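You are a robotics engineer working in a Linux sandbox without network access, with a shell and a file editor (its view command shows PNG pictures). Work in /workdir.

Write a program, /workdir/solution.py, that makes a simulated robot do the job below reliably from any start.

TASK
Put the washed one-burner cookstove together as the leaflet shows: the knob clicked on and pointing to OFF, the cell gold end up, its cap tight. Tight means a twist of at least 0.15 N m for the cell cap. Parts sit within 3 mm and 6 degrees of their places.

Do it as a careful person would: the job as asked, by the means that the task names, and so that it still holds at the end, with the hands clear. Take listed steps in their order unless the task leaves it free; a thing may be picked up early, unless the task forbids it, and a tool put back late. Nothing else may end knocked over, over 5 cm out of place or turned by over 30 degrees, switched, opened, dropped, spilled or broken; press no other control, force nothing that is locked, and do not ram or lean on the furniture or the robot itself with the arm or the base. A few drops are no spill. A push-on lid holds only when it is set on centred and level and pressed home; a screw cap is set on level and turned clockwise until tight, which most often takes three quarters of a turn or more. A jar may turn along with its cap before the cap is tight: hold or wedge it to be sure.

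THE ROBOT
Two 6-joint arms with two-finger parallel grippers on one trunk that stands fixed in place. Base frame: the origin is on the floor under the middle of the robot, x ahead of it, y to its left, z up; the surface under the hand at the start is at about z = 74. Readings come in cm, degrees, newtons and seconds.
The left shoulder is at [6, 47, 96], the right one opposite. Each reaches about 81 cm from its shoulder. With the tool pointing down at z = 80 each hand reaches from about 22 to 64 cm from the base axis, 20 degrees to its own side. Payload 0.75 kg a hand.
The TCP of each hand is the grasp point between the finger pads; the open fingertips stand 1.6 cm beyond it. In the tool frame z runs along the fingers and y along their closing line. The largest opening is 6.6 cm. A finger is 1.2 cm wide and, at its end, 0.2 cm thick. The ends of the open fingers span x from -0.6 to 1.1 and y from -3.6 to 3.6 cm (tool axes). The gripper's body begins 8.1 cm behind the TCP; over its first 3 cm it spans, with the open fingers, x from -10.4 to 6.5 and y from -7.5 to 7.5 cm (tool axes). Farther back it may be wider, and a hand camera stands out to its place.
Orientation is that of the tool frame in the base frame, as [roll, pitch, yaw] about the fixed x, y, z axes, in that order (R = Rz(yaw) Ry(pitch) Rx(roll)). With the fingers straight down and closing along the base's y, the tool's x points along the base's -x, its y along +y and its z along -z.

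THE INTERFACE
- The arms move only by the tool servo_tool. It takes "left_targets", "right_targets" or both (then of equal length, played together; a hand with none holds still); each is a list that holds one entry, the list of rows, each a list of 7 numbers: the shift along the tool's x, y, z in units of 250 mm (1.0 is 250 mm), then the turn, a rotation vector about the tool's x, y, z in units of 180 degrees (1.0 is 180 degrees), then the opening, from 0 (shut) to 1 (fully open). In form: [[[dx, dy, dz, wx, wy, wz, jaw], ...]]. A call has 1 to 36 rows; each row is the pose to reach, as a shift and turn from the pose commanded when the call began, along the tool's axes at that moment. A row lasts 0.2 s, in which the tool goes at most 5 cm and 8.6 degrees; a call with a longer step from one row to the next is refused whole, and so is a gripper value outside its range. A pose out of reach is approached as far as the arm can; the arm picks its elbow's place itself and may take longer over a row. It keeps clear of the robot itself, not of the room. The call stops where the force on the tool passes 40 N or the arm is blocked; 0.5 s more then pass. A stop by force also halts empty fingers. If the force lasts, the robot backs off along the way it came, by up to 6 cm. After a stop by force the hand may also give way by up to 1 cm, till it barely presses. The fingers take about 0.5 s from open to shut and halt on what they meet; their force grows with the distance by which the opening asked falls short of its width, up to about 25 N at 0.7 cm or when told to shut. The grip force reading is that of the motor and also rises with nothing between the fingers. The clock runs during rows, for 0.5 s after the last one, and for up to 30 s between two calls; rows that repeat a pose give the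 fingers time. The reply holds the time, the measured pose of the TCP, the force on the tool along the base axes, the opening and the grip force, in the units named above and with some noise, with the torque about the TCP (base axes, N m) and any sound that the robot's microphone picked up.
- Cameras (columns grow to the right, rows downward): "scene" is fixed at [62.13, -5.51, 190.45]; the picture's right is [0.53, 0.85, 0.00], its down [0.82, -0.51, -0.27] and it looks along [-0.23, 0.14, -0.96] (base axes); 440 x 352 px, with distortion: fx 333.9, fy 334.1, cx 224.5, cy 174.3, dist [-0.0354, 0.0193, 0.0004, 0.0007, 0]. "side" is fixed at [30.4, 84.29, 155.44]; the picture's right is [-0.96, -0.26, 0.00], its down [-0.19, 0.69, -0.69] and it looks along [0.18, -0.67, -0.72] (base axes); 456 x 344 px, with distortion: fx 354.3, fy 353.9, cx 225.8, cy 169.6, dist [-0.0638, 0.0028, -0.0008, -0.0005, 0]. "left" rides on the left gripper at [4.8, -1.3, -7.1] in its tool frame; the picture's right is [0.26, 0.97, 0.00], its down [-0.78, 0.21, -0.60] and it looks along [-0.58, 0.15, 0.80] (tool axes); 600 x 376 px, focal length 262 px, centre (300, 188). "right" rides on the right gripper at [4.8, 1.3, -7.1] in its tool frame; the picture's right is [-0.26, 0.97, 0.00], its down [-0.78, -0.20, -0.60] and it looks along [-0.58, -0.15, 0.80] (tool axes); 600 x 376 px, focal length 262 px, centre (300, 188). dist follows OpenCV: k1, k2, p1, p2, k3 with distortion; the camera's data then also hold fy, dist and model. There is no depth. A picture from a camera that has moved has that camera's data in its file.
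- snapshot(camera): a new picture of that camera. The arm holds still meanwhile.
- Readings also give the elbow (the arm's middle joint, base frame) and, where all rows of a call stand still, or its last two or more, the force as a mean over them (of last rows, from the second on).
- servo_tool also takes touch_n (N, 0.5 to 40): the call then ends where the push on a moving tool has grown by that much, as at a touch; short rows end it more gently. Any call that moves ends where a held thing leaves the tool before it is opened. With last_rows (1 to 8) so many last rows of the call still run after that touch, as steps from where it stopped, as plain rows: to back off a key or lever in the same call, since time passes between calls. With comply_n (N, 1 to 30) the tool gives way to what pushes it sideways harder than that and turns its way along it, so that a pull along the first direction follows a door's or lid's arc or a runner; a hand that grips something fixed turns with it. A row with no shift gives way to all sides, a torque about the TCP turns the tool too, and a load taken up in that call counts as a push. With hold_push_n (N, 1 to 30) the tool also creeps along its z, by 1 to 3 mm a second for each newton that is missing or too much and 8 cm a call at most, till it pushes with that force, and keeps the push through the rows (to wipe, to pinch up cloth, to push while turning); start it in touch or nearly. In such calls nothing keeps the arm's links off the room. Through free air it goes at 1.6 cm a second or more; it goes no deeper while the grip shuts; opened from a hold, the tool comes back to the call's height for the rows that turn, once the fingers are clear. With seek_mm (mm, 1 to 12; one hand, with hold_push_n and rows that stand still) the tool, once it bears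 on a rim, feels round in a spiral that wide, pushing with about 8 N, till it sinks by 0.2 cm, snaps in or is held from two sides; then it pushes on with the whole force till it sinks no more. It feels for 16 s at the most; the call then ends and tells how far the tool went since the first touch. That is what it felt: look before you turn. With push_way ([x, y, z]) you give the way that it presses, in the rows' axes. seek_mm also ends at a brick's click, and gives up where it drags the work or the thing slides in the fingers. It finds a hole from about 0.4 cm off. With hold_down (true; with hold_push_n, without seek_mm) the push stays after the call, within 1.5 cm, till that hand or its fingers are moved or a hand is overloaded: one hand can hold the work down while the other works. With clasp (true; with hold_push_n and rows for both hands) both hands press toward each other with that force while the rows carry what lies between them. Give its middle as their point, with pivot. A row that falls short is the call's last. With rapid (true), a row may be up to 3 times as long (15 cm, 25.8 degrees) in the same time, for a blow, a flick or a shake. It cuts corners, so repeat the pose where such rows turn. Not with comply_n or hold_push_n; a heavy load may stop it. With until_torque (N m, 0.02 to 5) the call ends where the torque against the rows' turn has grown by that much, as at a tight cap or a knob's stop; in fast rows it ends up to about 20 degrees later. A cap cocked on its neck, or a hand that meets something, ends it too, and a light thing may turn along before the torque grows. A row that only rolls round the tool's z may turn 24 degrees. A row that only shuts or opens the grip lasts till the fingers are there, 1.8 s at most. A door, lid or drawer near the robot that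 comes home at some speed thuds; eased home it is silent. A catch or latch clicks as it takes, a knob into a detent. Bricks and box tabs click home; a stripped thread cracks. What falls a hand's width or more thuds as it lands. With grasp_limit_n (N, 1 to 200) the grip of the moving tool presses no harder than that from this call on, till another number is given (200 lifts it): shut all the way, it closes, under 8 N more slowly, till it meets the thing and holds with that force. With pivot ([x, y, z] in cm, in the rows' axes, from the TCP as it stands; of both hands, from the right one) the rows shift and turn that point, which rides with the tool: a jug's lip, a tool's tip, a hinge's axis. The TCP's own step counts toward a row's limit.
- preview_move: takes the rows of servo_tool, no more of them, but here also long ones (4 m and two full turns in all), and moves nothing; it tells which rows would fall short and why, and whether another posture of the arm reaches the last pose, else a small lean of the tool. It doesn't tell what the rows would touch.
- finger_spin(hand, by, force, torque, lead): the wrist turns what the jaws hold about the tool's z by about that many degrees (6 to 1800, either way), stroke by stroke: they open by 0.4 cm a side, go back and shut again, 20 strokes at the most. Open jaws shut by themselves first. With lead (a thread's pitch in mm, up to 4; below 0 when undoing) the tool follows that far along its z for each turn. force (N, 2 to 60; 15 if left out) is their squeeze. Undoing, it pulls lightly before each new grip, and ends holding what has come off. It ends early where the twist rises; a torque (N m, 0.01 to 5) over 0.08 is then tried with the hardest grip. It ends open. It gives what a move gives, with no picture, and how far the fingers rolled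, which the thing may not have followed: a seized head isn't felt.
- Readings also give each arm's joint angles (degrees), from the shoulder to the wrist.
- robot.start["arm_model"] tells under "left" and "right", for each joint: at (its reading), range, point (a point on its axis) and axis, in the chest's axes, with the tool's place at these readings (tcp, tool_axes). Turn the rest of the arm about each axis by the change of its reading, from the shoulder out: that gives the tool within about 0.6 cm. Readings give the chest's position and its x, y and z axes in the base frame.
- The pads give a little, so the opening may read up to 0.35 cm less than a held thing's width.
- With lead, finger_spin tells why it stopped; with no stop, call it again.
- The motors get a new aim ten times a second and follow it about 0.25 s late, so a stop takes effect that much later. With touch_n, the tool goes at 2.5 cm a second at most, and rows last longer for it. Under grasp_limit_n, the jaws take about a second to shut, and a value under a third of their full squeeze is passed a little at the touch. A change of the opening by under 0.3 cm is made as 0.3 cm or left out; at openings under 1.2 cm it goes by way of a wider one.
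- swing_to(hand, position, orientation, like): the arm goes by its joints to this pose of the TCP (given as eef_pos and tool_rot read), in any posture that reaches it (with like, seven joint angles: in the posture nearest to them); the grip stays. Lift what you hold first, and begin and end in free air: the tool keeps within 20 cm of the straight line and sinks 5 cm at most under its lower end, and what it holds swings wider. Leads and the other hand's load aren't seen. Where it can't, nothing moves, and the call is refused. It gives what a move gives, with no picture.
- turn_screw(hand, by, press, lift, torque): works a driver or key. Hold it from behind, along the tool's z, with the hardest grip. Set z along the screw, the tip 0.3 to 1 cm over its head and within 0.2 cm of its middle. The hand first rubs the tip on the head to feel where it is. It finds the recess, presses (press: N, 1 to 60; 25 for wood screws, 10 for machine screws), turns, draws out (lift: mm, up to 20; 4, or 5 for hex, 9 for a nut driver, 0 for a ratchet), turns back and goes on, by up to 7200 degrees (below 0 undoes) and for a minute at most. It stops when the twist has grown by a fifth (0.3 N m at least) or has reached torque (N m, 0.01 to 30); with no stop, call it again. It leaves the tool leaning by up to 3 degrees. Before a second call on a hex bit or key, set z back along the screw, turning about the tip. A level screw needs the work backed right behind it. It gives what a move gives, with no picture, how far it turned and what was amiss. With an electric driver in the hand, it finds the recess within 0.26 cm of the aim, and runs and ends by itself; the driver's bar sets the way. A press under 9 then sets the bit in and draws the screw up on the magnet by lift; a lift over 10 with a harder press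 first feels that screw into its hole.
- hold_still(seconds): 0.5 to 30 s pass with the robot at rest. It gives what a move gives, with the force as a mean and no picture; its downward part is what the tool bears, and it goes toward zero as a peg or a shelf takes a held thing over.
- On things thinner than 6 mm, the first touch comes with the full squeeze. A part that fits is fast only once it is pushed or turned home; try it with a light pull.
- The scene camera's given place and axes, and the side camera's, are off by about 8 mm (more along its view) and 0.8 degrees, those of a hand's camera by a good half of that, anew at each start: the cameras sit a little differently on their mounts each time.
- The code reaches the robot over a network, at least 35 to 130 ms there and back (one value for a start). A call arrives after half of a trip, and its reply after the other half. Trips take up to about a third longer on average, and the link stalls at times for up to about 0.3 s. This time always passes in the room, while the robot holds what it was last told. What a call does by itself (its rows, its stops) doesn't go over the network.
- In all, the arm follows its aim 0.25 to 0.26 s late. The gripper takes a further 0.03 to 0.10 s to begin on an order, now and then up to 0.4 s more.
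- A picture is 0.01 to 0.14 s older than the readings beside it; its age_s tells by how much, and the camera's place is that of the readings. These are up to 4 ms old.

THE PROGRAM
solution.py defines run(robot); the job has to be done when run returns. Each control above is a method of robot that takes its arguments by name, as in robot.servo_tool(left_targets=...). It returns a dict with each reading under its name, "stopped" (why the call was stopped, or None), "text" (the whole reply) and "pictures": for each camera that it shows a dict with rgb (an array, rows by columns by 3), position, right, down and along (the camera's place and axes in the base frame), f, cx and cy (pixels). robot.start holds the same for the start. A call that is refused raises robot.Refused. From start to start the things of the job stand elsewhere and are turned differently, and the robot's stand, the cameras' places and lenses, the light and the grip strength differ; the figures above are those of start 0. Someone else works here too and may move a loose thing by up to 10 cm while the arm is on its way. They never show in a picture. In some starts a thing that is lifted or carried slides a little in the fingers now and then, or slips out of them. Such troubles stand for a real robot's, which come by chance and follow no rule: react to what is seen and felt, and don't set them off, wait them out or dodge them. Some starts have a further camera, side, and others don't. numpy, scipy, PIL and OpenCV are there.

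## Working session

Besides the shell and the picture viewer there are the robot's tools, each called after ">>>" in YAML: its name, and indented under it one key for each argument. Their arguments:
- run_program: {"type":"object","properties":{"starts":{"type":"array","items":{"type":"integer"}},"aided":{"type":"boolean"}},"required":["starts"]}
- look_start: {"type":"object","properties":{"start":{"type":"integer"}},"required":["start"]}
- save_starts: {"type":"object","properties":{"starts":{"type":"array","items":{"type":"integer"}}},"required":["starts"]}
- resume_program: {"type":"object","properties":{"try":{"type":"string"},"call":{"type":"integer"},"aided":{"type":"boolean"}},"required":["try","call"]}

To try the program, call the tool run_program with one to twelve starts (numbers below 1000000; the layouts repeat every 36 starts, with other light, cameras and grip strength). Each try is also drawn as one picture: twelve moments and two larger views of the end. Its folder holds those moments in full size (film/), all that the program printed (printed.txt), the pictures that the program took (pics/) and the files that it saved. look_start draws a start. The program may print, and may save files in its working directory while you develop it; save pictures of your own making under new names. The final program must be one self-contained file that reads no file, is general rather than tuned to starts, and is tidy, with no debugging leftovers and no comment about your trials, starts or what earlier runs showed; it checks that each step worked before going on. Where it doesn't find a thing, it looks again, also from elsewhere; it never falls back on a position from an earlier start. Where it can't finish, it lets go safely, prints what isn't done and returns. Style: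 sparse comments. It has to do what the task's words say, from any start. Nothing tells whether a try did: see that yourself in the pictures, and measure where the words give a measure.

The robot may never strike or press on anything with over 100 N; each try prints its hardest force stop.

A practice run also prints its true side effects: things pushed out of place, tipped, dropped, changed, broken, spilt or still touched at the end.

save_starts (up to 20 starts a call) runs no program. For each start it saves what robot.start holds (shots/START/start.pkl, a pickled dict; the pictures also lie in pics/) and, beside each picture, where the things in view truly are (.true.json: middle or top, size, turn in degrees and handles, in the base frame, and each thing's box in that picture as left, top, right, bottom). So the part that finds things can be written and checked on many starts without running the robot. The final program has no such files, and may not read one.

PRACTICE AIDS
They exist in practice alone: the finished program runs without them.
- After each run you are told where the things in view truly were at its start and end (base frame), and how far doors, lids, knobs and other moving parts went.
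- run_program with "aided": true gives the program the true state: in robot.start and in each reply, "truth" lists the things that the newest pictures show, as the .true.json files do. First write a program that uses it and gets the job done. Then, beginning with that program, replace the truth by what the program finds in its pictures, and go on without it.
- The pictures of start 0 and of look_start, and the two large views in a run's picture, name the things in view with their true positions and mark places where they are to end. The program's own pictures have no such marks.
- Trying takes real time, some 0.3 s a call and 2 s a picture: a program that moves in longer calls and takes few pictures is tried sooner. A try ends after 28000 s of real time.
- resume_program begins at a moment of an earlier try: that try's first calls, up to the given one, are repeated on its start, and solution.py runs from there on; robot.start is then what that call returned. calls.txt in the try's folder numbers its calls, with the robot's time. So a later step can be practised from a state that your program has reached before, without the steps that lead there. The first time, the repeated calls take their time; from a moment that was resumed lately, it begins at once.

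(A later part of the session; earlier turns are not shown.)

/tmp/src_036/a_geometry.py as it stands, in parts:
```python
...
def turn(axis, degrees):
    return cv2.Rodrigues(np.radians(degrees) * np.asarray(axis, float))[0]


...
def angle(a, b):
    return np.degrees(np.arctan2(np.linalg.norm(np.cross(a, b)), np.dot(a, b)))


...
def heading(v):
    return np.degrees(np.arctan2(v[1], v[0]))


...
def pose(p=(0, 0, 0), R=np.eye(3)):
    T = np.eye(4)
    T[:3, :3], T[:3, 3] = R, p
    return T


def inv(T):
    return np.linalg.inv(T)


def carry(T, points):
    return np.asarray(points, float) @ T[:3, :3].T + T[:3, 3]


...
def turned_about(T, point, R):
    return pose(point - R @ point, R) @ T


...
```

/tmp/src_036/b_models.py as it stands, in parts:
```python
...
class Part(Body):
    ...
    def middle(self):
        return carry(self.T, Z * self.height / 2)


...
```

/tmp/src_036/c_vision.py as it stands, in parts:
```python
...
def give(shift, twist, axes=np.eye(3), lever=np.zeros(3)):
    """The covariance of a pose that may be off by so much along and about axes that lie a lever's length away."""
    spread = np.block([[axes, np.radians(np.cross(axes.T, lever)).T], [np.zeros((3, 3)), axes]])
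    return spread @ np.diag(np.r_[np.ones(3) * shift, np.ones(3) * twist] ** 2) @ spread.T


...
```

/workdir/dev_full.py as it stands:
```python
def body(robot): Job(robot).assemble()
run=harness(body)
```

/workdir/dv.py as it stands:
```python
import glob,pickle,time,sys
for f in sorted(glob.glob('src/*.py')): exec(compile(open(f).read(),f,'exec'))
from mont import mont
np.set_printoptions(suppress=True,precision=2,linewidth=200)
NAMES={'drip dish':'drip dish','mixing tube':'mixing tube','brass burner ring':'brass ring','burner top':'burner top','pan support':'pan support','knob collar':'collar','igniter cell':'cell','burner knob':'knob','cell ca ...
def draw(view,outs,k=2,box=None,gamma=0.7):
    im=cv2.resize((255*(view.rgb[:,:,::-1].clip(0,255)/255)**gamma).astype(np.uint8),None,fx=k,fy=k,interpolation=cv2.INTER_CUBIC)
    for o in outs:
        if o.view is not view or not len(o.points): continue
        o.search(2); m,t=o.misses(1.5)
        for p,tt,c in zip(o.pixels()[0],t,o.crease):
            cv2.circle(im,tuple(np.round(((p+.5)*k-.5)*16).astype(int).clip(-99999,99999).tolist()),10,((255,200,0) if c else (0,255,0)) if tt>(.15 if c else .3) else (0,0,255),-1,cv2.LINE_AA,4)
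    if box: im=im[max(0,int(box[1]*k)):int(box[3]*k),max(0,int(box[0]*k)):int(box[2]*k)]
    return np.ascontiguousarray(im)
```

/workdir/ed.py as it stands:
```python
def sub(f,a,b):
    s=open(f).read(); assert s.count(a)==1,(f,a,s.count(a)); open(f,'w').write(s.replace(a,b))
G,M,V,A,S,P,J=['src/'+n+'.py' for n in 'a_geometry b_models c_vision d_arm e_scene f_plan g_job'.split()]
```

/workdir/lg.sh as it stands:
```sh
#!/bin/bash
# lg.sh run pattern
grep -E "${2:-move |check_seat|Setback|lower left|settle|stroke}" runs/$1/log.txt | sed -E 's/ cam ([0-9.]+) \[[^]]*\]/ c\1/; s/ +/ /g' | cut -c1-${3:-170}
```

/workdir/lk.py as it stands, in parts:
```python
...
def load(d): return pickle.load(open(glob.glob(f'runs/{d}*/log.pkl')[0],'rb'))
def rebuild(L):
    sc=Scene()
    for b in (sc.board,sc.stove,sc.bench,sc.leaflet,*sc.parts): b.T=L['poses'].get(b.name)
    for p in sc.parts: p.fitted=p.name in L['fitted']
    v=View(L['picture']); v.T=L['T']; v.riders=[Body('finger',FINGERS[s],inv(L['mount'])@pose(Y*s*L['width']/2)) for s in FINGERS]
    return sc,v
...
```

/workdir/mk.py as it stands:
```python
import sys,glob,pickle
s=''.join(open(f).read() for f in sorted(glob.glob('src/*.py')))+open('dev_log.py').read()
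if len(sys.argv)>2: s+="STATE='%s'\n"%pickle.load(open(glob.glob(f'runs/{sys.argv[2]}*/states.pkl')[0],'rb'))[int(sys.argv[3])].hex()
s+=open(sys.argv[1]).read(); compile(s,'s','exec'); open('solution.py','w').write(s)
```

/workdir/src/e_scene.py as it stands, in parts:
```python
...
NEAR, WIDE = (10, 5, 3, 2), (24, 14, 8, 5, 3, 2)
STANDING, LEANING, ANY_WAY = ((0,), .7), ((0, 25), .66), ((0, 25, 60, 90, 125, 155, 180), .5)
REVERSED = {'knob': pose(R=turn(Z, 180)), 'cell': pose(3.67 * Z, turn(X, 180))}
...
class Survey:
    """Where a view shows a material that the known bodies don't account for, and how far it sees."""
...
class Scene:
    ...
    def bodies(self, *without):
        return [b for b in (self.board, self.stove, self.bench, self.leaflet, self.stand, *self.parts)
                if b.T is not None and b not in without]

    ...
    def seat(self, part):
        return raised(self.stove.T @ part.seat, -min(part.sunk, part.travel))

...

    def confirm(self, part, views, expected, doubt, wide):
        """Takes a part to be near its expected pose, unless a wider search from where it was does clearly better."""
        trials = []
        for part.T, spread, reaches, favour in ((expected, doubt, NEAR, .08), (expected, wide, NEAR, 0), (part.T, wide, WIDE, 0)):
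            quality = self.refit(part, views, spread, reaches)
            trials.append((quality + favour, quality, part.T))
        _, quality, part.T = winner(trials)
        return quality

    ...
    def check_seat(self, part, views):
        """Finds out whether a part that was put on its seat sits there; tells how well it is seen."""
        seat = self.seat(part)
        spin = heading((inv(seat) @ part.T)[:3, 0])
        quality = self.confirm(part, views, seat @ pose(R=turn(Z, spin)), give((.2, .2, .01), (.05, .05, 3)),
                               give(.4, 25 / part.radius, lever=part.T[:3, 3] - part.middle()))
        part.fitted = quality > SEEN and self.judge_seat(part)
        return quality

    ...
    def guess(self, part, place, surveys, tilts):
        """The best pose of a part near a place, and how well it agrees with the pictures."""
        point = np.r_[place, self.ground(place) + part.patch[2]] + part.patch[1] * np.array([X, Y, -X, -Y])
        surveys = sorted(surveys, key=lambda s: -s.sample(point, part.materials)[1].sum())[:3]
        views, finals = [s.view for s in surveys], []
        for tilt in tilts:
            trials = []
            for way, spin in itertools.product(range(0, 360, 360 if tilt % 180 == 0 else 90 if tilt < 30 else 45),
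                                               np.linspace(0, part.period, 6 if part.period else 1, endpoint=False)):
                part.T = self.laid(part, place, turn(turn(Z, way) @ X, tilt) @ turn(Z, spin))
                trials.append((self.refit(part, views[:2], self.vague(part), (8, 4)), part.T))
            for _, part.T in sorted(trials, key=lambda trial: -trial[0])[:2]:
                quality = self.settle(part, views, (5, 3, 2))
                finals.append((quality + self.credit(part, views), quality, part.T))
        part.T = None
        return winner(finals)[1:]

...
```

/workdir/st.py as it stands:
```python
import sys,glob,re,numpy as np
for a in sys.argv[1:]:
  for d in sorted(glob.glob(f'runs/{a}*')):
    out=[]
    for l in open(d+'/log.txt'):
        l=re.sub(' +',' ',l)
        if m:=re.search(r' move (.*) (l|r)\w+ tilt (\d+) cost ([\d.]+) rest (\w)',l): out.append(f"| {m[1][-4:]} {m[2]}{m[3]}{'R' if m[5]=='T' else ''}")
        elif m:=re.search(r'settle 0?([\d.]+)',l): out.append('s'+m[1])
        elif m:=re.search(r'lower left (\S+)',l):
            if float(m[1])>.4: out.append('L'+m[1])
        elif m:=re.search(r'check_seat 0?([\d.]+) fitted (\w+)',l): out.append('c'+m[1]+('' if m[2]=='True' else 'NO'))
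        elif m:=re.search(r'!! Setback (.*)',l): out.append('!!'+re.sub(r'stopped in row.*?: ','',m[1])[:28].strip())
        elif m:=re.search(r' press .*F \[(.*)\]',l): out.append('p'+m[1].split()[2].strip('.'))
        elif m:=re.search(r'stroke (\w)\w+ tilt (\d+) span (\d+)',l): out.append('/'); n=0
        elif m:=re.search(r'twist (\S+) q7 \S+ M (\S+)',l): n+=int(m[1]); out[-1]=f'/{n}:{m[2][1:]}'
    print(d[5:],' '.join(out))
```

>>> run_program:
  starts: [24,29,4,8]
  aided: true

```text
start 24: the program ran to its end; ended at 1063 s after 489 calls; force stops 0; side effects: none; picture: runs/038_start24/film.png
truly, at the start (base frame, cm): drip dish middle [55.5, -26.3, 76.0], turned -96.0 degrees; mixing tube middle [34.0, 17.5, 78.1], turned -90.0 degrees; brass burner ring middle [34.4, 40.8, 75.6], turned 56.0 degrees; burner top middle [46.0, 38.8, 76.1], turned -89.0 degrees; pan support middle [50.5, 24.0, 78.7], turned -90.0 degrees; knob collar middle [38.5, -22.0, 76.3], turned -90.0 degrees; igniter cell middle [30.6, -45.5, 76.5], turned -127.0 degrees; burner knob middle [27.4, -8.7, 76.1], turned -154.0 degrees; cell cap middle [43.8, -42.7, 76.4], turned -54.0 degrees; one-burner stove body middle [46.2, -3.3, 79.9], turned -90.0 degrees; burner parts board middle [45.0, -2.0, 75.7], turned -90.0 degrees
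truly, at the end (base frame, cm): drip dish middle [49.9, -2.5, 84.1], turned -98.0 degrees; mixing tube middle [50.2, -2.0, 83.1], turned -16.0 degrees; brass burner ring middle [34.4, 40.8, 75.6], turned 56.0 degrees; burner top middle [46.0, 38.8, 76.1], turned -89.0 degrees; pan support middle [50.5, 24.0, 78.7], turned -90.0 degrees; knob collar middle [38.5, -22.0, 76.3], turned -90.0 degrees; igniter cell middle [30.6, -45.5, 76.5], turned -127.0 degrees; burner knob middle [27.4, -8.7, 76.1], turned -154.0 degrees; cell cap middle [43.8, -42.7, 76.4], turned -54.0 degrees
mixing tube: it is not where it was seen
mixing tube: it is nowhere to be seen
mixing tube: it is not where it was seen
mixing tube: no grip in reach takes it
mixing tube: it is nowhere to be seen
mixing tube: it is nowhere to be seen
mixing tube: it is nowhere to be seen
mixing tube: no grip in reach takes it

start 29: the program ran to its end; ended at 1355 s after 840 calls; force stops 0; side effects: none; picture: runs/038_start29/film.png
truly, at the start (base frame, cm): drip dish middle [57.0, -21.5, 76.0], turned -90.0 degrees; mixing tube middle [33.8, 20.8, 78.1], turned -122.0 degrees; brass burner ring middle [40.5, 47.3, 75.0], turned -144.0 degrees; burner top middle [36.5, 33.0, 76.1], turned 6.0 degrees; pan support middle [55.5, 29.0, 78.7], turned -90.0 degrees; knob collar middle [43.5, -17.0, 76.3], turned -90.0 degrees; igniter cell middle [34.1, -12.8, 77.7], turned 147.0 degrees; burner knob middle [45.2, -40.6, 75.4], turned 170.0 degrees; cell cap middle [36.4, -32.4, 76.4], turned -124.0 degrees; one-burner stove body middle [51.2, 1.8, 79.9], turned -90.0 degrees; burner parts board middle [50.0, 3.0, 75.7], turned -90.0 degrees
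truly, at the end (base frame, cm): drip dish middle [55.4, 3.0, 83.0], turned -112.0 degrees; mixing tube middle [55.3, 3.1, 82.9], turned 64.0 degrees; brass burner ring middle [55.4, 3.1, 86.1], turned -66.0 degrees; burner top middle [55.4, 3.1, 87.2], turned 106.0 degrees; pan support middle [55.2, 3.1, 85.7], turned -89.0 degrees; knob collar middle [41.3, 9.5, 82.6], turned -148.0 degrees; igniter cell middle [41.3, -4.4, 81.9], turned 103.0 degrees; burner knob middle [41.3, 9.6, 84.5], turned -90.0 degrees; cell cap middle [41.3, -4.4, 83.6], turned 130.0 degrees

start 4: the program ran to its end; ended at 910 s after 554 calls; force stops 0; side effects: none; picture: runs/038_start4/film.png
truly, at the start (base frame, cm): drip dish middle [59.6, -34.1, 76.0], turned 85.0 degrees; mixing tube middle [39.0, 12.5, 78.1], turned -90.0 degrees; brass burner ring middle [34.4, 27.2, 76.2], turned 48.0 degrees; burner top middle [43.0, 32.1, 76.1], turned 74.0 degrees; pan support middle [55.5, 19.0, 78.7], turned -90.0 degrees; knob collar middle [43.5, -27.0, 76.3], turned -90.0 degrees; igniter cell middle [36.1, -36.0, 77.7], turned 117.0 degrees; burner knob middle [45.8, -35.8, 76.6], turned 3.0 degrees; cell cap middle [33.6, -29.3, 76.4], turned 81.0 degrees; one-burner stove body middle [51.2, -8.2, 79.9], turned -90.0 degrees; burner parts board middle [50.0, -7.0, 75.7], turned -90.0 degrees
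truly, at the end (base frame, cm): drip dish middle [55.2, -7.1, 83.0], turned 97.0 degrees; mixing tube middle [55.2, -6.9, 82.9], turned -101.0 degrees; brass burner ring middle [55.1, -6.9, 86.1], turned -70.0 degrees; burner top middle [55.2, -6.9, 87.2], turned 171.0 degrees; pan support middle [55.1, -6.9, 85.7], turned -179.0 degrees; knob collar middle [41.3, -0.4, 82.6], turned -81.0 degrees; igniter cell middle [41.3, -14.4, 81.9], turned 8.0 degrees; burner knob middle [41.3, -0.4, 84.5], turned -91.0 degrees; cell cap middle [41.2, -14.4, 83.6], turned 92.0 degrees
cap: it needs another grip

start 8: the program ran to its end; ended at 929 s after 392 calls; force stops 0; side effects: none; picture: runs/038_start8/film.png
truly, at the start (base frame, cm): drip dish middle [56.6, -27.7, 76.0], turned -95.0 degrees; mixing tube middle [29.2, 15.3, 78.1], turned 177.0 degrees; brass burner ring middle [30.4, 28.5, 76.2], turned -32.0 degrees; burner top middle [32.4, 41.1, 74.9], turned -132.0 degrees; pan support middle [50.5, 28.6, 78.7], turned 110.0 degrees; knob collar middle [38.5, -22.0, 76.3], turned -90.0 degrees; igniter cell middle [28.8, -18.8, 77.7], turned -53.0 degrees; burner knob middle [50.1, -44.3, 76.1], turned -12.0 degrees; cell cap middle [39.6, -33.0, 76.4], turned -166.0 degrees; one-burner stove body middle [46.2, -3.2, 79.9], turned -90.0 degrees; burner parts board middle [45.0, -2.0, 75.7], turned -90.0 degrees
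truly, at the end (base frame, cm): drip dish middle [50.6, -1.1, 84.2], turned -85.0 degrees; mixing tube middle [29.2, 15.3, 78.1], turned 177.0 degrees; brass burner ring middle [30.4, 28.5, 76.2], turned -32.0 degrees; burner top middle [32.4, 41.1, 74.9], turned -132.0 degrees; pan support middle [50.5, 28.6, 78.7], turned 110.0 degrees; knob collar middle [38.5, -22.0, 76.3], turned -90.0 degrees; igniter cell middle [28.8, -18.8, 77.7], turned -53.0 degrees; burner knob middle [50.1, -44.3, 76.1], turned -12.0 degrees; cell cap middle [39.6, -33.0, 76.4], turned -166.0 degrees
drip dish: no grip in reach takes it
drip dish: it is nowhere to be seen
drip dish: it is not where it was seen
drip dish: no grip in reach takes it
drip dish: it is nowhere to be seen
drip dish: it is nowhere to be seen
drip dish: it is nowhere to be seen
drip dish: it is nowhere to be seen
```

```bash
cd /workdir && for s in 24 8; do ./lg.sh 038_start$s "MISP|check_seat|Setback|settle|look #|seat \[.*true|unknown" 200 | awk '$1>60 || $1!~/^[0-9]/' | grep -v "^[a-z].* y-\?[0-9.]* err" | head -32; echo; done; python3 st.py 038_start29 038_start4
```

```text
 63 113.9 look #17 right q [33. 42. 69. 29. 56. 16.] c0.87 drip dish seat [ 0.03 -0.18 2.39] tilt [0.4 1.1] | true [50.3, -2.2, 85.5] T2 y-99.0 err [-0.12 -0.01 -0.05]
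 68 122.2 MISPLACED drip dish [-0.44 -0.6 0. ] 0.7714058439880205
 71 125.8 look #18 right q [31. 37. 75. 29. 55. 13.] c0.64
 71 125.8 check_seat 0.51 fitted True drip dish seat [0.01 0.23 0. ] tilt [0. 0.] | true [49.9, -2.5, 84.1] T10 y-98.0 err [ 0.24 0.7 -1.04]
 75 136.5 look #19 left q [-31. 26. 103. -30. 61. 121.] c0.73
 75 136.5 settle 0.60 mixing tube seat [-16.16 19.49 -4.77] tilt [-0. 0.] | true [34.0, 17.5, 78.1] T0 y-90.0 err [-0.01 -0.02 0.03]
 80 144.1 look #20 left q [-34. 26. 103. -28. 62. 122.] c0.54 mixing tube seat [-16.24 19.71 -1.93] tilt [ 1.6 -0.9] | true [33.8, 17.6, 81.0] T0 y-90.0 err [ 0.07 0.04 -0.03]
 83 151.9 look #21 left q [-48. 47. 51. -5. 52. 17.] c0.50 mixing tube seat [0.22 0.28 4.67] tilt [-0.6 -0.7] | true [50.0, -2.0, 87.4] T1 y-14.0 err [0.31 0.3 0.17]
 87 159.1 MISPLACED mixing tube [ 0.4 -0.7 0. ] 3.719202245219222
 90 162.7 look #22 left q [-48. 45. 52. -5. 54. 17.] c0.46
 90 162.7 check_seat 0.72 fitted False mixing tube seat [ 0.14 -0.92 3.72] tilt [-0.1 -0.1] | true [50.2, -3.1, 86.5] T0 y-14.0 err [0.06 0.18 0.12]
 93 166.4 look #23 left q [-43. 47. 42. -10. 75. 44.] c0.48
 96 170.6 look #24 left q [-54. 41. 53. 10. 67. -20.] c0.58
 96 170.6 check_seat 0.70 fitted False mixing tube seat [ 0.14 -0.99 3.7 ] tilt [-0.2 -0.2] | true [50.2, -3.1, 86.5] T0 y-14.0 err [0.06 0.16 0.1 ]
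 100 180.5 look #25 right q [46. 45. 46. -2. 71. -3.] c0.62
 100 180.5 settle 0.69 mixing tube seat [ 0.07 -1.12 3.59] tilt [ 0. -0.] | true [50.2, -3.1, 86.5] T0 y-14.0 err [ 0. 0.02 -0.01]
 107 190.5 look #26 right q [46. 48. 42. -2. 73. -3.] c0.57 mixing tube seat [ 0.05 -1.12 6.38] tilt [0.1 0.2] | true [50.1, -3.2, 89.3] T1 y-13.0 err [ 0.08 0.11 -0.02]
 110 193.4 look #27 right q [47. 52. 40. -3. 72. 2.] c0.52 mixing tube seat [-0.22 -0.07 4.15] tilt [-0.5 0.7] | true [49.9, -2.1, 87.1] T1 y-17.0 err [ 0.04 0.08 -0.05]
 112 195.1 look #28 right q [47. 51. 41. -4. 70. 2.] c0.53 mixing tube seat [-0.25 -0.12 3.59] tilt [-0.5 0.6] | true [49.9, -2.1, 86.5] T1 y-17.0 err [ 0.02 0.03 -0.01]
 127 216.2 look #29 right q [47. 47. 49. -4. 65. 2.] c0.52
 127 216.2 check_seat 0.36 fitted False mixing tube seat [-0.11 -0.22 0. ] tilt [ 0. -0.] | true [50.2, -2.0, 83.1] T5 y-16.0 err [-0.17 -0.19 -0.2 ]
 130 220.1 look #30 right q [53. 49. 42. -9. 82. 41.] c0.65
 133 224.9 look #31 right q [ 42. 44. 49. 4. 78. -41.] c0.57
 133 224.9 check_seat 0.43 fitted False mixing tube seat [-0.13 -0.2 -0. ] tilt [ 0. -0.] | true [50.2, -2.0, 83.1] T5 y-16.0 err [-0.17 -0.18 -0.2 ]
 136 229.5 look #32 right q [47. 47. 50. -3. 65. 2.] c0.51
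 136 229.5 settle 0.26 mixing tube seat [0.2 0.04 2.21] tilt [-0. 0.] | true [50.2, -2.0, 83.1] T5 y-16.0 err [0.16 0.06 2.01]
 136 229.5 !! Setback grasp it is not where it was seen
 141 236.8 look #33 right q [56. 40. 47. -9. 85. 44.] c0.68
 144 241.7 look #34 right q [ 40. 35. 57. 4. 80. -43.] c0.68
mixing tube unknown
 149 269.8 look #35 left q [ 12. 6. 115. 9. 68. 28.] c0.66
 152 274.5 look #36 left q [ 11. 8. 111. -2. 68. -37.] c0.72

 63 114.5 look #17 right q [30. 50. 52. 32. 71. 9.] c0.84 drip dish seat [ 0.13 -0.11 2.48] tilt [-0.6 0.8] | true [50.4, -2.2, 85.6] T2 y-84.0 err [-0.13 0.07 -0.06]
 67 121.3 MISPLACED drip dish [0.14 0.63 0. ] 0.9228740940535829
 70 124.7 look #18 right q [28. 48. 54. 34. 71. 7.] c0.62
 70 124.7 check_seat 0.22 fitted False drip dish seat [ 0.03 0. -0. ] tilt [-0. 0.] | true [50.6, -1.1, 84.2] T10 y-85.0 err [-0.43 -0.92 -1.14]
 73 128.6 look #19 right q [53. 45. 41. -5. 86. 47.] c0.64
 76 133.3 look #20 right q [ 40. 37. 54. 8. 80. -36.] c0.62
 76 133.3 check_seat 0.22 fitted False drip dish seat [ 0.07 0.02 -0. ] tilt [-0. 0.] | true [50.6, -1.1, 84.2] T10 y-85.0 err [-0.37 -0.91 -1.14]
 79 138.4 look #21 right q [54. 44. 40. -5. 89. 48.] c0.68
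 82 143.1 look #22 right q [ 40. 35. 55. 8. 81. -36.] c0.63
 82 143.1 !! Setback move no grip in reach takes it
 85 159.4 look #23 right q [51. 37. 53. -2. 80. 25.] c0.72
 88 163.5 look #24 right q [ 40. 37. 52. 8. 82. -36.] c0.64
drip dish unknown
 93 184.0 look #25 right q [ 26. 53. 44. -14. 70. 55.] c0.86
 96 188.4 look #26 right q [ 13. 51. 41. 4. 77. -12.] c0.78
drip dish unknown
 100 222.1 look #27 left q [-61. 38. 52. -0. 100. -22.] c0.84
 103 226.0 look #28 left q [-48. 4. 107. 9. 79. 31.] c0.73
 106 229.2 look #29 left q [-31. -9. 122. 11. 75. 46.] c0.76
 109 233.1 look #30 left q [-16. -4. 115. 7. 79. 23.] c0.76
 112 236.9 look #31 left q [-38. -2. 114. -3. 78. -37.] c0.76
 115 240.3 look #32 left q [-46. 20. 83. -4. 85. -45.] c0.80
 118 244.1 look #33 left q [-38. 23. 79. 4. 89. 1.] c0.81
 122 251.4 look #34 right q [57. 29. 68. 5. 92. 20.] c0.74
 125 255.5 look #35 right q [ 42. -2. 112. -5. 76. -33.] c0.81
 128 258.8 look #36 right q [ 22. -14. 125. -7. 73. -52.] c0.87
 131 262.6 look #37 right q [ 7. -6. 117. -4. 76. -29.] c0.87
 134 266.4 look #38 right q [ 30. -7. 119. 7. 77. 31.] c0.85
 137 269.7 look #39 right q [40. 14. 92. 8. 81. 42.] c0.93
 140 273.5 look #40 right q [33. 18. 86. 1. 85. -4.] c0.82
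drip dish unknown
 140 273.5 !! Setback search it is nowhere to be seen

038_start29 | dish r33 s.81 L1.15 c.40NO c.49NO | dish l34 s.88 c.86 | tube l30 s.59 L3.49 c.31NO c.24NO | tube r32 s.56 c.67 | ring l24 s.75 L0.55 c.85NO c.85NO | ring l37 s.80 c.88 |  top l30 s.89 L0.73 c.88 | port l24 s.82 c.79 | llar r30 s.73 L0.56 c.84NO c.86NO | llar l13 s.78 c.82 | knob r6R s.75 s.80 | knob l6 s.79 L1.23 c.20NO c.29NO | knob l45 s.80 c.84 p19 p23 c.85 | cell r0 s.83 L3.97 c.15NO c.12NO | cell r45 s.81 c.81 | cap r0 s.70 c.55 /320:.03 /320:.03 /320:.05 /320:.05 /320:.07 | cap r0 s.62 c.63 /330:.09 /330:.07 /109:.49 /18:.52
038_start4 | dish r33 s.59 L1.15 c.38 | tube r30 s.74 L1.73 c.53 | ring l45 s.80 c.84 |  top l45 s.57 L0.80 c.63 | port l35R s.80 s.81 | port r18 s.79 c.76 | llar r6 s.68 L0.69 c.72NO c.73NO | llar l13 s.82 c.87 | knob r10 s.77 L1.14 c.20NO c.19NO | knob l36 s.80 c.79 p9 p21 p23 c.83 | cell r0 s.69 L4.00 c.09NO c.09NO | cell r41 s.66 c.74 | cap r0 s.61 L1.16 c.40NO c.60NO | cap r26 s.78 !!grasp it needs another grip | cap r27 s.79 c.57 /320:.07 /320:.08 /127:.42 /13:.53
```

```bash
cd /workdir && cat lk.py h19.py; grep -n "drip dish" runs/038_start8/log.txt | sed -E 's/ +/ /g' | cut -c1-200 | sed -n 8,40p
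```

```text
from dv import *
def load(d): return pickle.load(open(glob.glob(f'runs/{d}*/log.pkl')[0],'rb'))
def rebuild(L):
    sc=Scene()
    for b in (sc.board,sc.stove,sc.bench,sc.leaflet,*sc.parts): b.T=L['poses'].get(b.name)
    for p in sc.parts: p.fitted=p.name in L['fitted']
    v=View(L['picture']); v.T=L['T']; v.riders=[Body('finger',FINGERS[s],inv(L['mount'])@pose(Y*s*L['width']/2)) for s in FINGERS]
    return sc,v
if __name__=='__main__':
    start,looks=load(sys.argv[1]); ims=[]; k=float(sys.argv[2]); raw='r' in sys.argv[3]; cols=int(sys.argv[3].strip('r'))
    for i in map(int,sys.argv[4:]):
        sc,v=rebuild(looks[i])
        outs=[] if raw else [Outline(v,b,sc.bodies(),isinstance(b,Part)) for b in (sc.board,sc.stove,*sc.parts) if b.T is not None]
        im=draw(v,outs,k); cv2.putText(im,str(i),(5,18),0,.6,(0,255,255),2); ims.append(im)
    mont(ims,'v/a.png',cols)
from lk import *
import re
cv2.setNumThreads(1)
cases=[]
for d in sorted(glob.glob('runs/02[5-9]*')+glob.glob('runs/03*')):
    try: t=open(d+'/log.txt').read()
    except: continue
    for m in re.finditer(r'DATA ([a-z ]+) (\d+) (\d+)',t): cases.append((d[5:]+'/',m[1],int(m[2]),int(m[3])))
    if '036' not in d:
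      for m in re.finditer(r'> search ([a-z ]+)\n(?:.*\n)*?.*look #(\d+)',t): cases.append((d[5:]+'/',m[1],int(m[2]),int(m[2])+1))
cases=[c for c in cases if c[1] in sys.argv[1:]]
def one(c):
    d,name,i,j=c; start,looks=pickle.load(open(f'runs/{d}log.pkl','rb'))
    views=[rebuild(looks[k])[1] for k in (i,j)]; sc=rebuild(looks[j])[0]; p=[p for p in sc.parts if name==p.name][0]; p.T=None
    e=looks[j]['truth'][name]
    if e['call']<looks[i]['call']: return None
    W=pose((*looks[j]['truth']['board']['centre'][:2],75.2))@inv(sc.board.T); true=carry(inv(W),e['centre'])
    sv=[Survey(v,sc.bodies()) for v in views]; spots=sc.spots(p,sv)
    if not spots: return None
    place=min(spots,key=lambda s:np.hypot(*(s-true[:2])))
    if np.hypot(*(place-true[:2]))>4: return None
    out=[]
    for tilt in ():
        q,p.T=sc.guess(p,place,sv,(tilt,))
        outs=[Outline(v,p,sc.bodies(),True) for v in views]; [o.search(2) for o in outs]
        cr=np.concatenate([o.crease for o in outs]); tr=np.concatenate([o.misses(2.)[1] for o in outs])
        out.append((q,angle(p.T[:3,2],Z),np.linalg.norm(p.middle()-true),cr.sum(),2*tr[cr].sum(),(~cr).sum(),tr[~cr].sum(),p.T)); p.T=None
    q,T=sc.guess(p,place,sv,ANY_WAY[0])
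    return c,e["tilt"],np.linalg.norm(carry(T,Z*p.height/2)-true),(q,angle(T[:3,2],Z))
if __name__=='__main__':
    from multiprocessing import Pool
    R=[r for r in Pool(2).map(one,cases) if r]; pickle.dump(R,open('/tmp/flips.pkl','wb'))
77: 63 114.5 look #17 right q [30. 50. 52. 32. 71. 9.] cam 0.84 [ 0.08 -0.01 0.04 0.01 -0.24 0.08] drip dish seat [ 0.13 -0.11 2.48] tilt [-0.6 0.8] | true [50.4, -2.2, 85.6] T2 y-84.0 err [-0.13 0.07
84: 67 121.3 MISPLACED drip dish [0.14 0.63 0. ] 0.9228740940535829
88: 70 124.7 check_seat 0.22 fitted False drip dish seat [ 0.03 0. -0. ] tilt [-0. 0.] | true [50.6, -1.1, 84.2] T10 y-85.0 err [-0.43 -0.92 -1.14]
95: 76 133.3 check_seat 0.22 fitted False drip dish seat [ 0.07 0.02 -0. ] tilt [-0. 0.] | true [50.6, -1.1, 84.2] T10 y-85.0 err [-0.37 -0.91 -1.14]
96: 76 133.3 > recover drip dish True
97: 76 133.3 > search drip dish
104: 82 143.1 > find_parts ['drip dish']
106:drip dish seat [0.4 0.79 1.28] tilt [157.2 -70.8] | true [50.6, -1.1, 84.2] T10 y-85.0 err [-0.05 -0.25 -1.58]
108: 82 143.1 > recover drip dish True
109: 82 143.1 > search drip dish
116: 88 163.5 > find_parts ['drip dish']
118:drip dish unknown
125: 96 188.4 > find_parts ['drip dish']
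127:drip dish unknown
170: 140 273.5 > find_parts ['drip dish']
172:drip dish unknown
174: 140 273.5 > recover drip dish False
175: 140 273.5 > search drip dish
182: 146 302.3 > find_parts ['drip dish']
184:drip dish seat [ 19.36 -22.14 -2.51] tilt [63.2 9.5] | true [50.6, -1.1, 84.2] T10 y-85.0 err [ 19.04 -23.83 -4.14]
185: 146 302.3 move drip dish right tilt 39 cost 0.9 rest False
186: 146 302.3 > grasp drip dish
190: 149 320.1 settle 0.14 drip dish seat [ 19.53 -22.09 -2.45] tilt [63.3 8.2] | true [50.6, -1.1, 84.2] T10 y-85.0 err [ 19.2 -23.79 -4.07]
192: 149 320.1 > recover drip dish True
195: 151 323.9 > search drip dish
202: 157 331.7 > find_parts ['drip dish']
204:drip dish seat [ 21.67 -20.99 -2.66] tilt [-47.9 39. ] | true [50.6, -1.1, 84.2] T10 y-85.0 err [ 21.72 -21.34 -4.26]
206: 157 331.7 > recover drip dish True
209: 159 357.4 > search drip dish
216: 165 365.3 > find_parts ['drip dish']
218:drip dish unknown
225: 173 398.4 > find_parts ['drip dish']
227:drip dish unknown
```

```bash
cd /workdir && cat > e3.py <<'EOF'
from ed import *
sub(S,'''    def confirm(self, part, views, expected, doubt, wide):
        """Takes a part to be near its expected pose, unless a wider search from where it was does clearly better."""
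        trials = []
        for part.T, spread, reaches, favour in ((expected, doubt, NEAR, .08), (expected, wide, NEAR, 0), (part.T, wide, WIDE, 0)):
''','''    def confirm(self, part, views, expected, doubt, wide, rivals=()):
        """Takes a part to be near its expected pose, unless a wider search or a rival pose does clearly better."""
        trials = []
        for part.T, spread, reaches, favour in ((expected, doubt, NEAR, .08), (part.T, wide, WIDE, 0),
                                                *((T, wide, NEAR, 0) for T in (expected, *rivals))):
''')
sub(S,'''        spin = heading((inv(seat) @ part.T)[:3, 0])
        quality = self.confirm(part, views, seat @ pose(R=turn(Z, spin)), give((.2, .2, .01), (.05, .05, 3)),
                               give(.4, 25 / part.radius, lever=part.T[:3, 3] - part.middle()))
''','''        seat = seat @ pose(R=turn(Z, heading((inv(seat) @ part.T)[:3, 0])))
        sides = [turn(Z, way) @ X for way in range(0, 360, 45) if part.radius > 5]
        perched = [turned_about(seat, seat[:3, 3] + .8 * part.radius * out, turn(np.cross(Z, out), 7 * part.depth))
                   for out in sides]
        quality = self.confirm(part, views, seat, give((.2, .2, .01), (.05, .05, 3)),
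                               give(.4, 25 / part.radius, lever=part.T[:3, 3] - part.middle()), perched)
''')
sub(S,"((0, 25, 60, 90, 125, 155, 180), .5)","((0, 11, 25, 60, 90, 125, 155, 180), .5)")
sub(S,"""            for way, spin in itertools.product(range(0, 360, 360 if tilt % 180 == 0 else 90 if tilt < 30 else 45),
                                               np.linspace(0, part.period, 6 if part.period else 1, endpoint=False)):
""","""            ways = range(0, 360, 360 if tilt % 180 == 0 else 90 if tilt * part.radius < 75 else 45)
            for way, spin in itertools.product(ways, np.linspace(0, part.period, 6 if part.period else 1, endpoint=False)):
""")
EOF
python3 e3.py
cat > h22.py <<'EOF'
from lk import *
cv2.setNumThreads(1)
def case(d,name,ids,mode):
    start,looks=pickle.load(open(f'runs/{d}/log.pkl','rb')); j=ids[-1]
    views=[rebuild(looks[k])[1] for k in ids]; sc=rebuild(looks[j])[0]; p=[p for p in sc.parts if name in p.name][0]
    e=looks[j]['truth'][p.name]; W=pose((*looks[j]['truth']['board']['centre'][:2],75.2))@inv(sc.board.T); true=carry(inv(W),e['centre'])
    t=time.time()
    if mode=='c': p.T=looks[ids[0]]['poses'][p.name]; q=sc.check_seat(p,views)
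    else:
        p.T=None; q,p.T=sc.guess(p,sc.seat(p)[:2,3],[Survey(v,sc.bodies()) for v in views],ANY_WAY[0])
    print(d,ids,mode,f'{q:.2f}',p.fitted,p.middle()-true,round(angle(p.T[:3,2],Z)),e['tilt'],f'{time.time()-t:.1f}s')
for d in ('038_start24','038_start8','038_start29','038_start4','037_start24','037_start8','037_start29'):
    case(d,'dish',[18],'c')
case('038_start8','dish',[18,19,20],'c')
for ids in ([21,22],[23,24]): case('038_start8','dish',ids,'g')
for d in ('038_start29','037_start24','037_start8','037_start29'): case(d,'dish',[19,20],'g')
EOF
OMP_NUM_THREADS=1 python3 h22.py
```

```text
038_start24 [18] c 0.84 False [-0.02  0.07 -0.04] 11 10 0.3s
038_start8 [18] c 0.61 False [-0.43 -0.22 -0.11] 9 10 0.3s
038_start29 [18] c 0.90 False [-0.2   0.04 -0.04] 10 10 0.3s
038_start4 [18] c 0.55 False [-0.09 -0.26  0.05] 10 10 0.3s
037_start24 [18] c 0.84 False [-0.07 -0.05  0.03] 10 10 0.3s
037_start8 [18] c 0.84 False [-0.01 -0.03 -0.26] 10 10 0.3s
037_start29 [18] c 0.93 False [-0.17  0.09 -0.03] 10 11 0.3s
038_start8 [18, 19, 20] c 0.71 False [-0.02 -0.05 -0.02] 9 10 0.9s
038_start8 [21, 22] g 0.89 False [ 0.02 -0.05 -0.02] 9 10 3.8s
038_start8 [23, 24] g 0.81 False [ 0.04 -0.09  0.05] 9 10 3.9s
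038_start29 [19, 20] g 1.03 False [ 0.   -0.04  0.02] 10 10 3.9s
037_start24 [19, 20] g 0.96 False [-0.07 -0.06 -0.  ] 10 10 3.9s
037_start8 [19, 20] g 0.88 False [-0.01 -0.06 -0.07] 10 10 3.9s
037_start29 [19, 20] g 1.03 False [-0.   -0.    0.01] 11 11 3.8s
```

```bash
cd /workdir && cat > h23.py <<'EOF'
from lk import *
import re
cv2.setNumThreads(1)
def one(d):
    try: t=open(d+'/log.txt').read(); start,looks=pickle.load(open(f'{d}/log.pkl','rb'))
    except: return ''
    out=[]
    for m in re.finditer(r'look #(\d+).*\n.*check_seat ([\d.]+) fitted (\w+) (drip dish|pan support)',t):
        j=int(m[1]); sc,v=rebuild(looks[j]); p=[p for p in sc.parts if m[4]==p.name][0]
        q=sc.check_seat(p,[v]); out.append(f'{m[2][1:]}>{q:.2f}'+('' if str(p.fitted)==m[3] else ' CHANGED'))
    return d[5:]+' '+' '.join(out)+';'
from multiprocessing import Pool
print(' '.join(Pool(2).map(one,sorted(glob.glob('runs/029*')+glob.glob('runs/03[0235]*')))))
EOF
OMP_NUM_THREADS=1 python3 h23.py
```

```text
029_start11 .71>0.71 .85>0.85; 029_start18 .82>0.80 .74>0.73; 029_start19 .72>0.71 .73>0.72; 029_start24 .84>0.83 .76>0.77; 029_start26 .81>0.82 .66>0.67; 029_start28 .75>0.75 .80>0.80; 029_start33 .85>0.85 .85>0.85; 029_start4 .73>0.76 .73>0.72; 030_start109 .74>0.74 .83>0.83; 030_start110 .90>0.88 .80>0.80; 030_start111 .79>0.80; 030_start115 .73>0.73 .78>0.78; 030_start116 .79>0.79 .81>0.81; 030_start118 .79>0.80 .82>0.82; 030_start120 .77>0.77 .83>0.82; 030_start123 .82>0.79 .79>0.80; 030_start125 .79>0.80 .84>0.84; 030_start130 .83>0.84 .75>0.74; 030_start131 .77>0.77 .81>0.81; 030_start133 .79>0.80 .82>0.82; 032_start111 .84>0.81 .87>0.83; 032_start123 .75>0.75 .80>0.81; 032_start29 .79>0.80 .81>0.81; 032_start30 .78>0.79 .76>0.75; 032_start31 .69>0.67 .79>0.79; 032_start32 .84>0.84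 .84>0.85; 032_start34 .80>0.80 .86>0.87; 032_start35 .79>0.79 .80>0.80; 032_start99 .81>0.81 .78>0.77; 033_start146 .75>0.75 .74>0.74; 033_start149 .87>0.88 .77>0.77; 033_start152 .75>0.75; 033_start154 .83>0.85 .81>0.82; 033_start156 .70>0.70 .73>0.73; 033_start158 .79>0.80 .77>0.77; 033_start160 .91>0.93 .79>0.80; 033_start161 .71>0.71 .83>0.83; 033_start162 .72>0.73 .64>0.64; 033_start165 .88>0.88 .79>0.79; 033_start167 .80>0.81 .74>0.74; 033_start172 .80>0.80 .63>0.63; 035_start183 .74>0.74 .85>0.85; 035_start186 .87>0.87 .84>0.84; 035_start191 .83>0.83 .85>0.85; 035_start193 .73>0.73 .78>0.78; 035_start194 .79>0.79 .78>0.78; 035_start195 .79>0.79 .77>0.77; 035_start198 .74>0.74 .69>0.69; 035_start200 .83>0.83 .76>0.76; 035_start201 .72>0.72 .86>0.86; 035_start204 .75>0.75 .72>0.72; 035_start208 .72>0.72 .68>0.68; 035_start213 .47>0.47 .49>0.39 CHANGED;
```

```bash
cd /workdir && python3 mk.py dev_full.py
```

```text
(no output)
```

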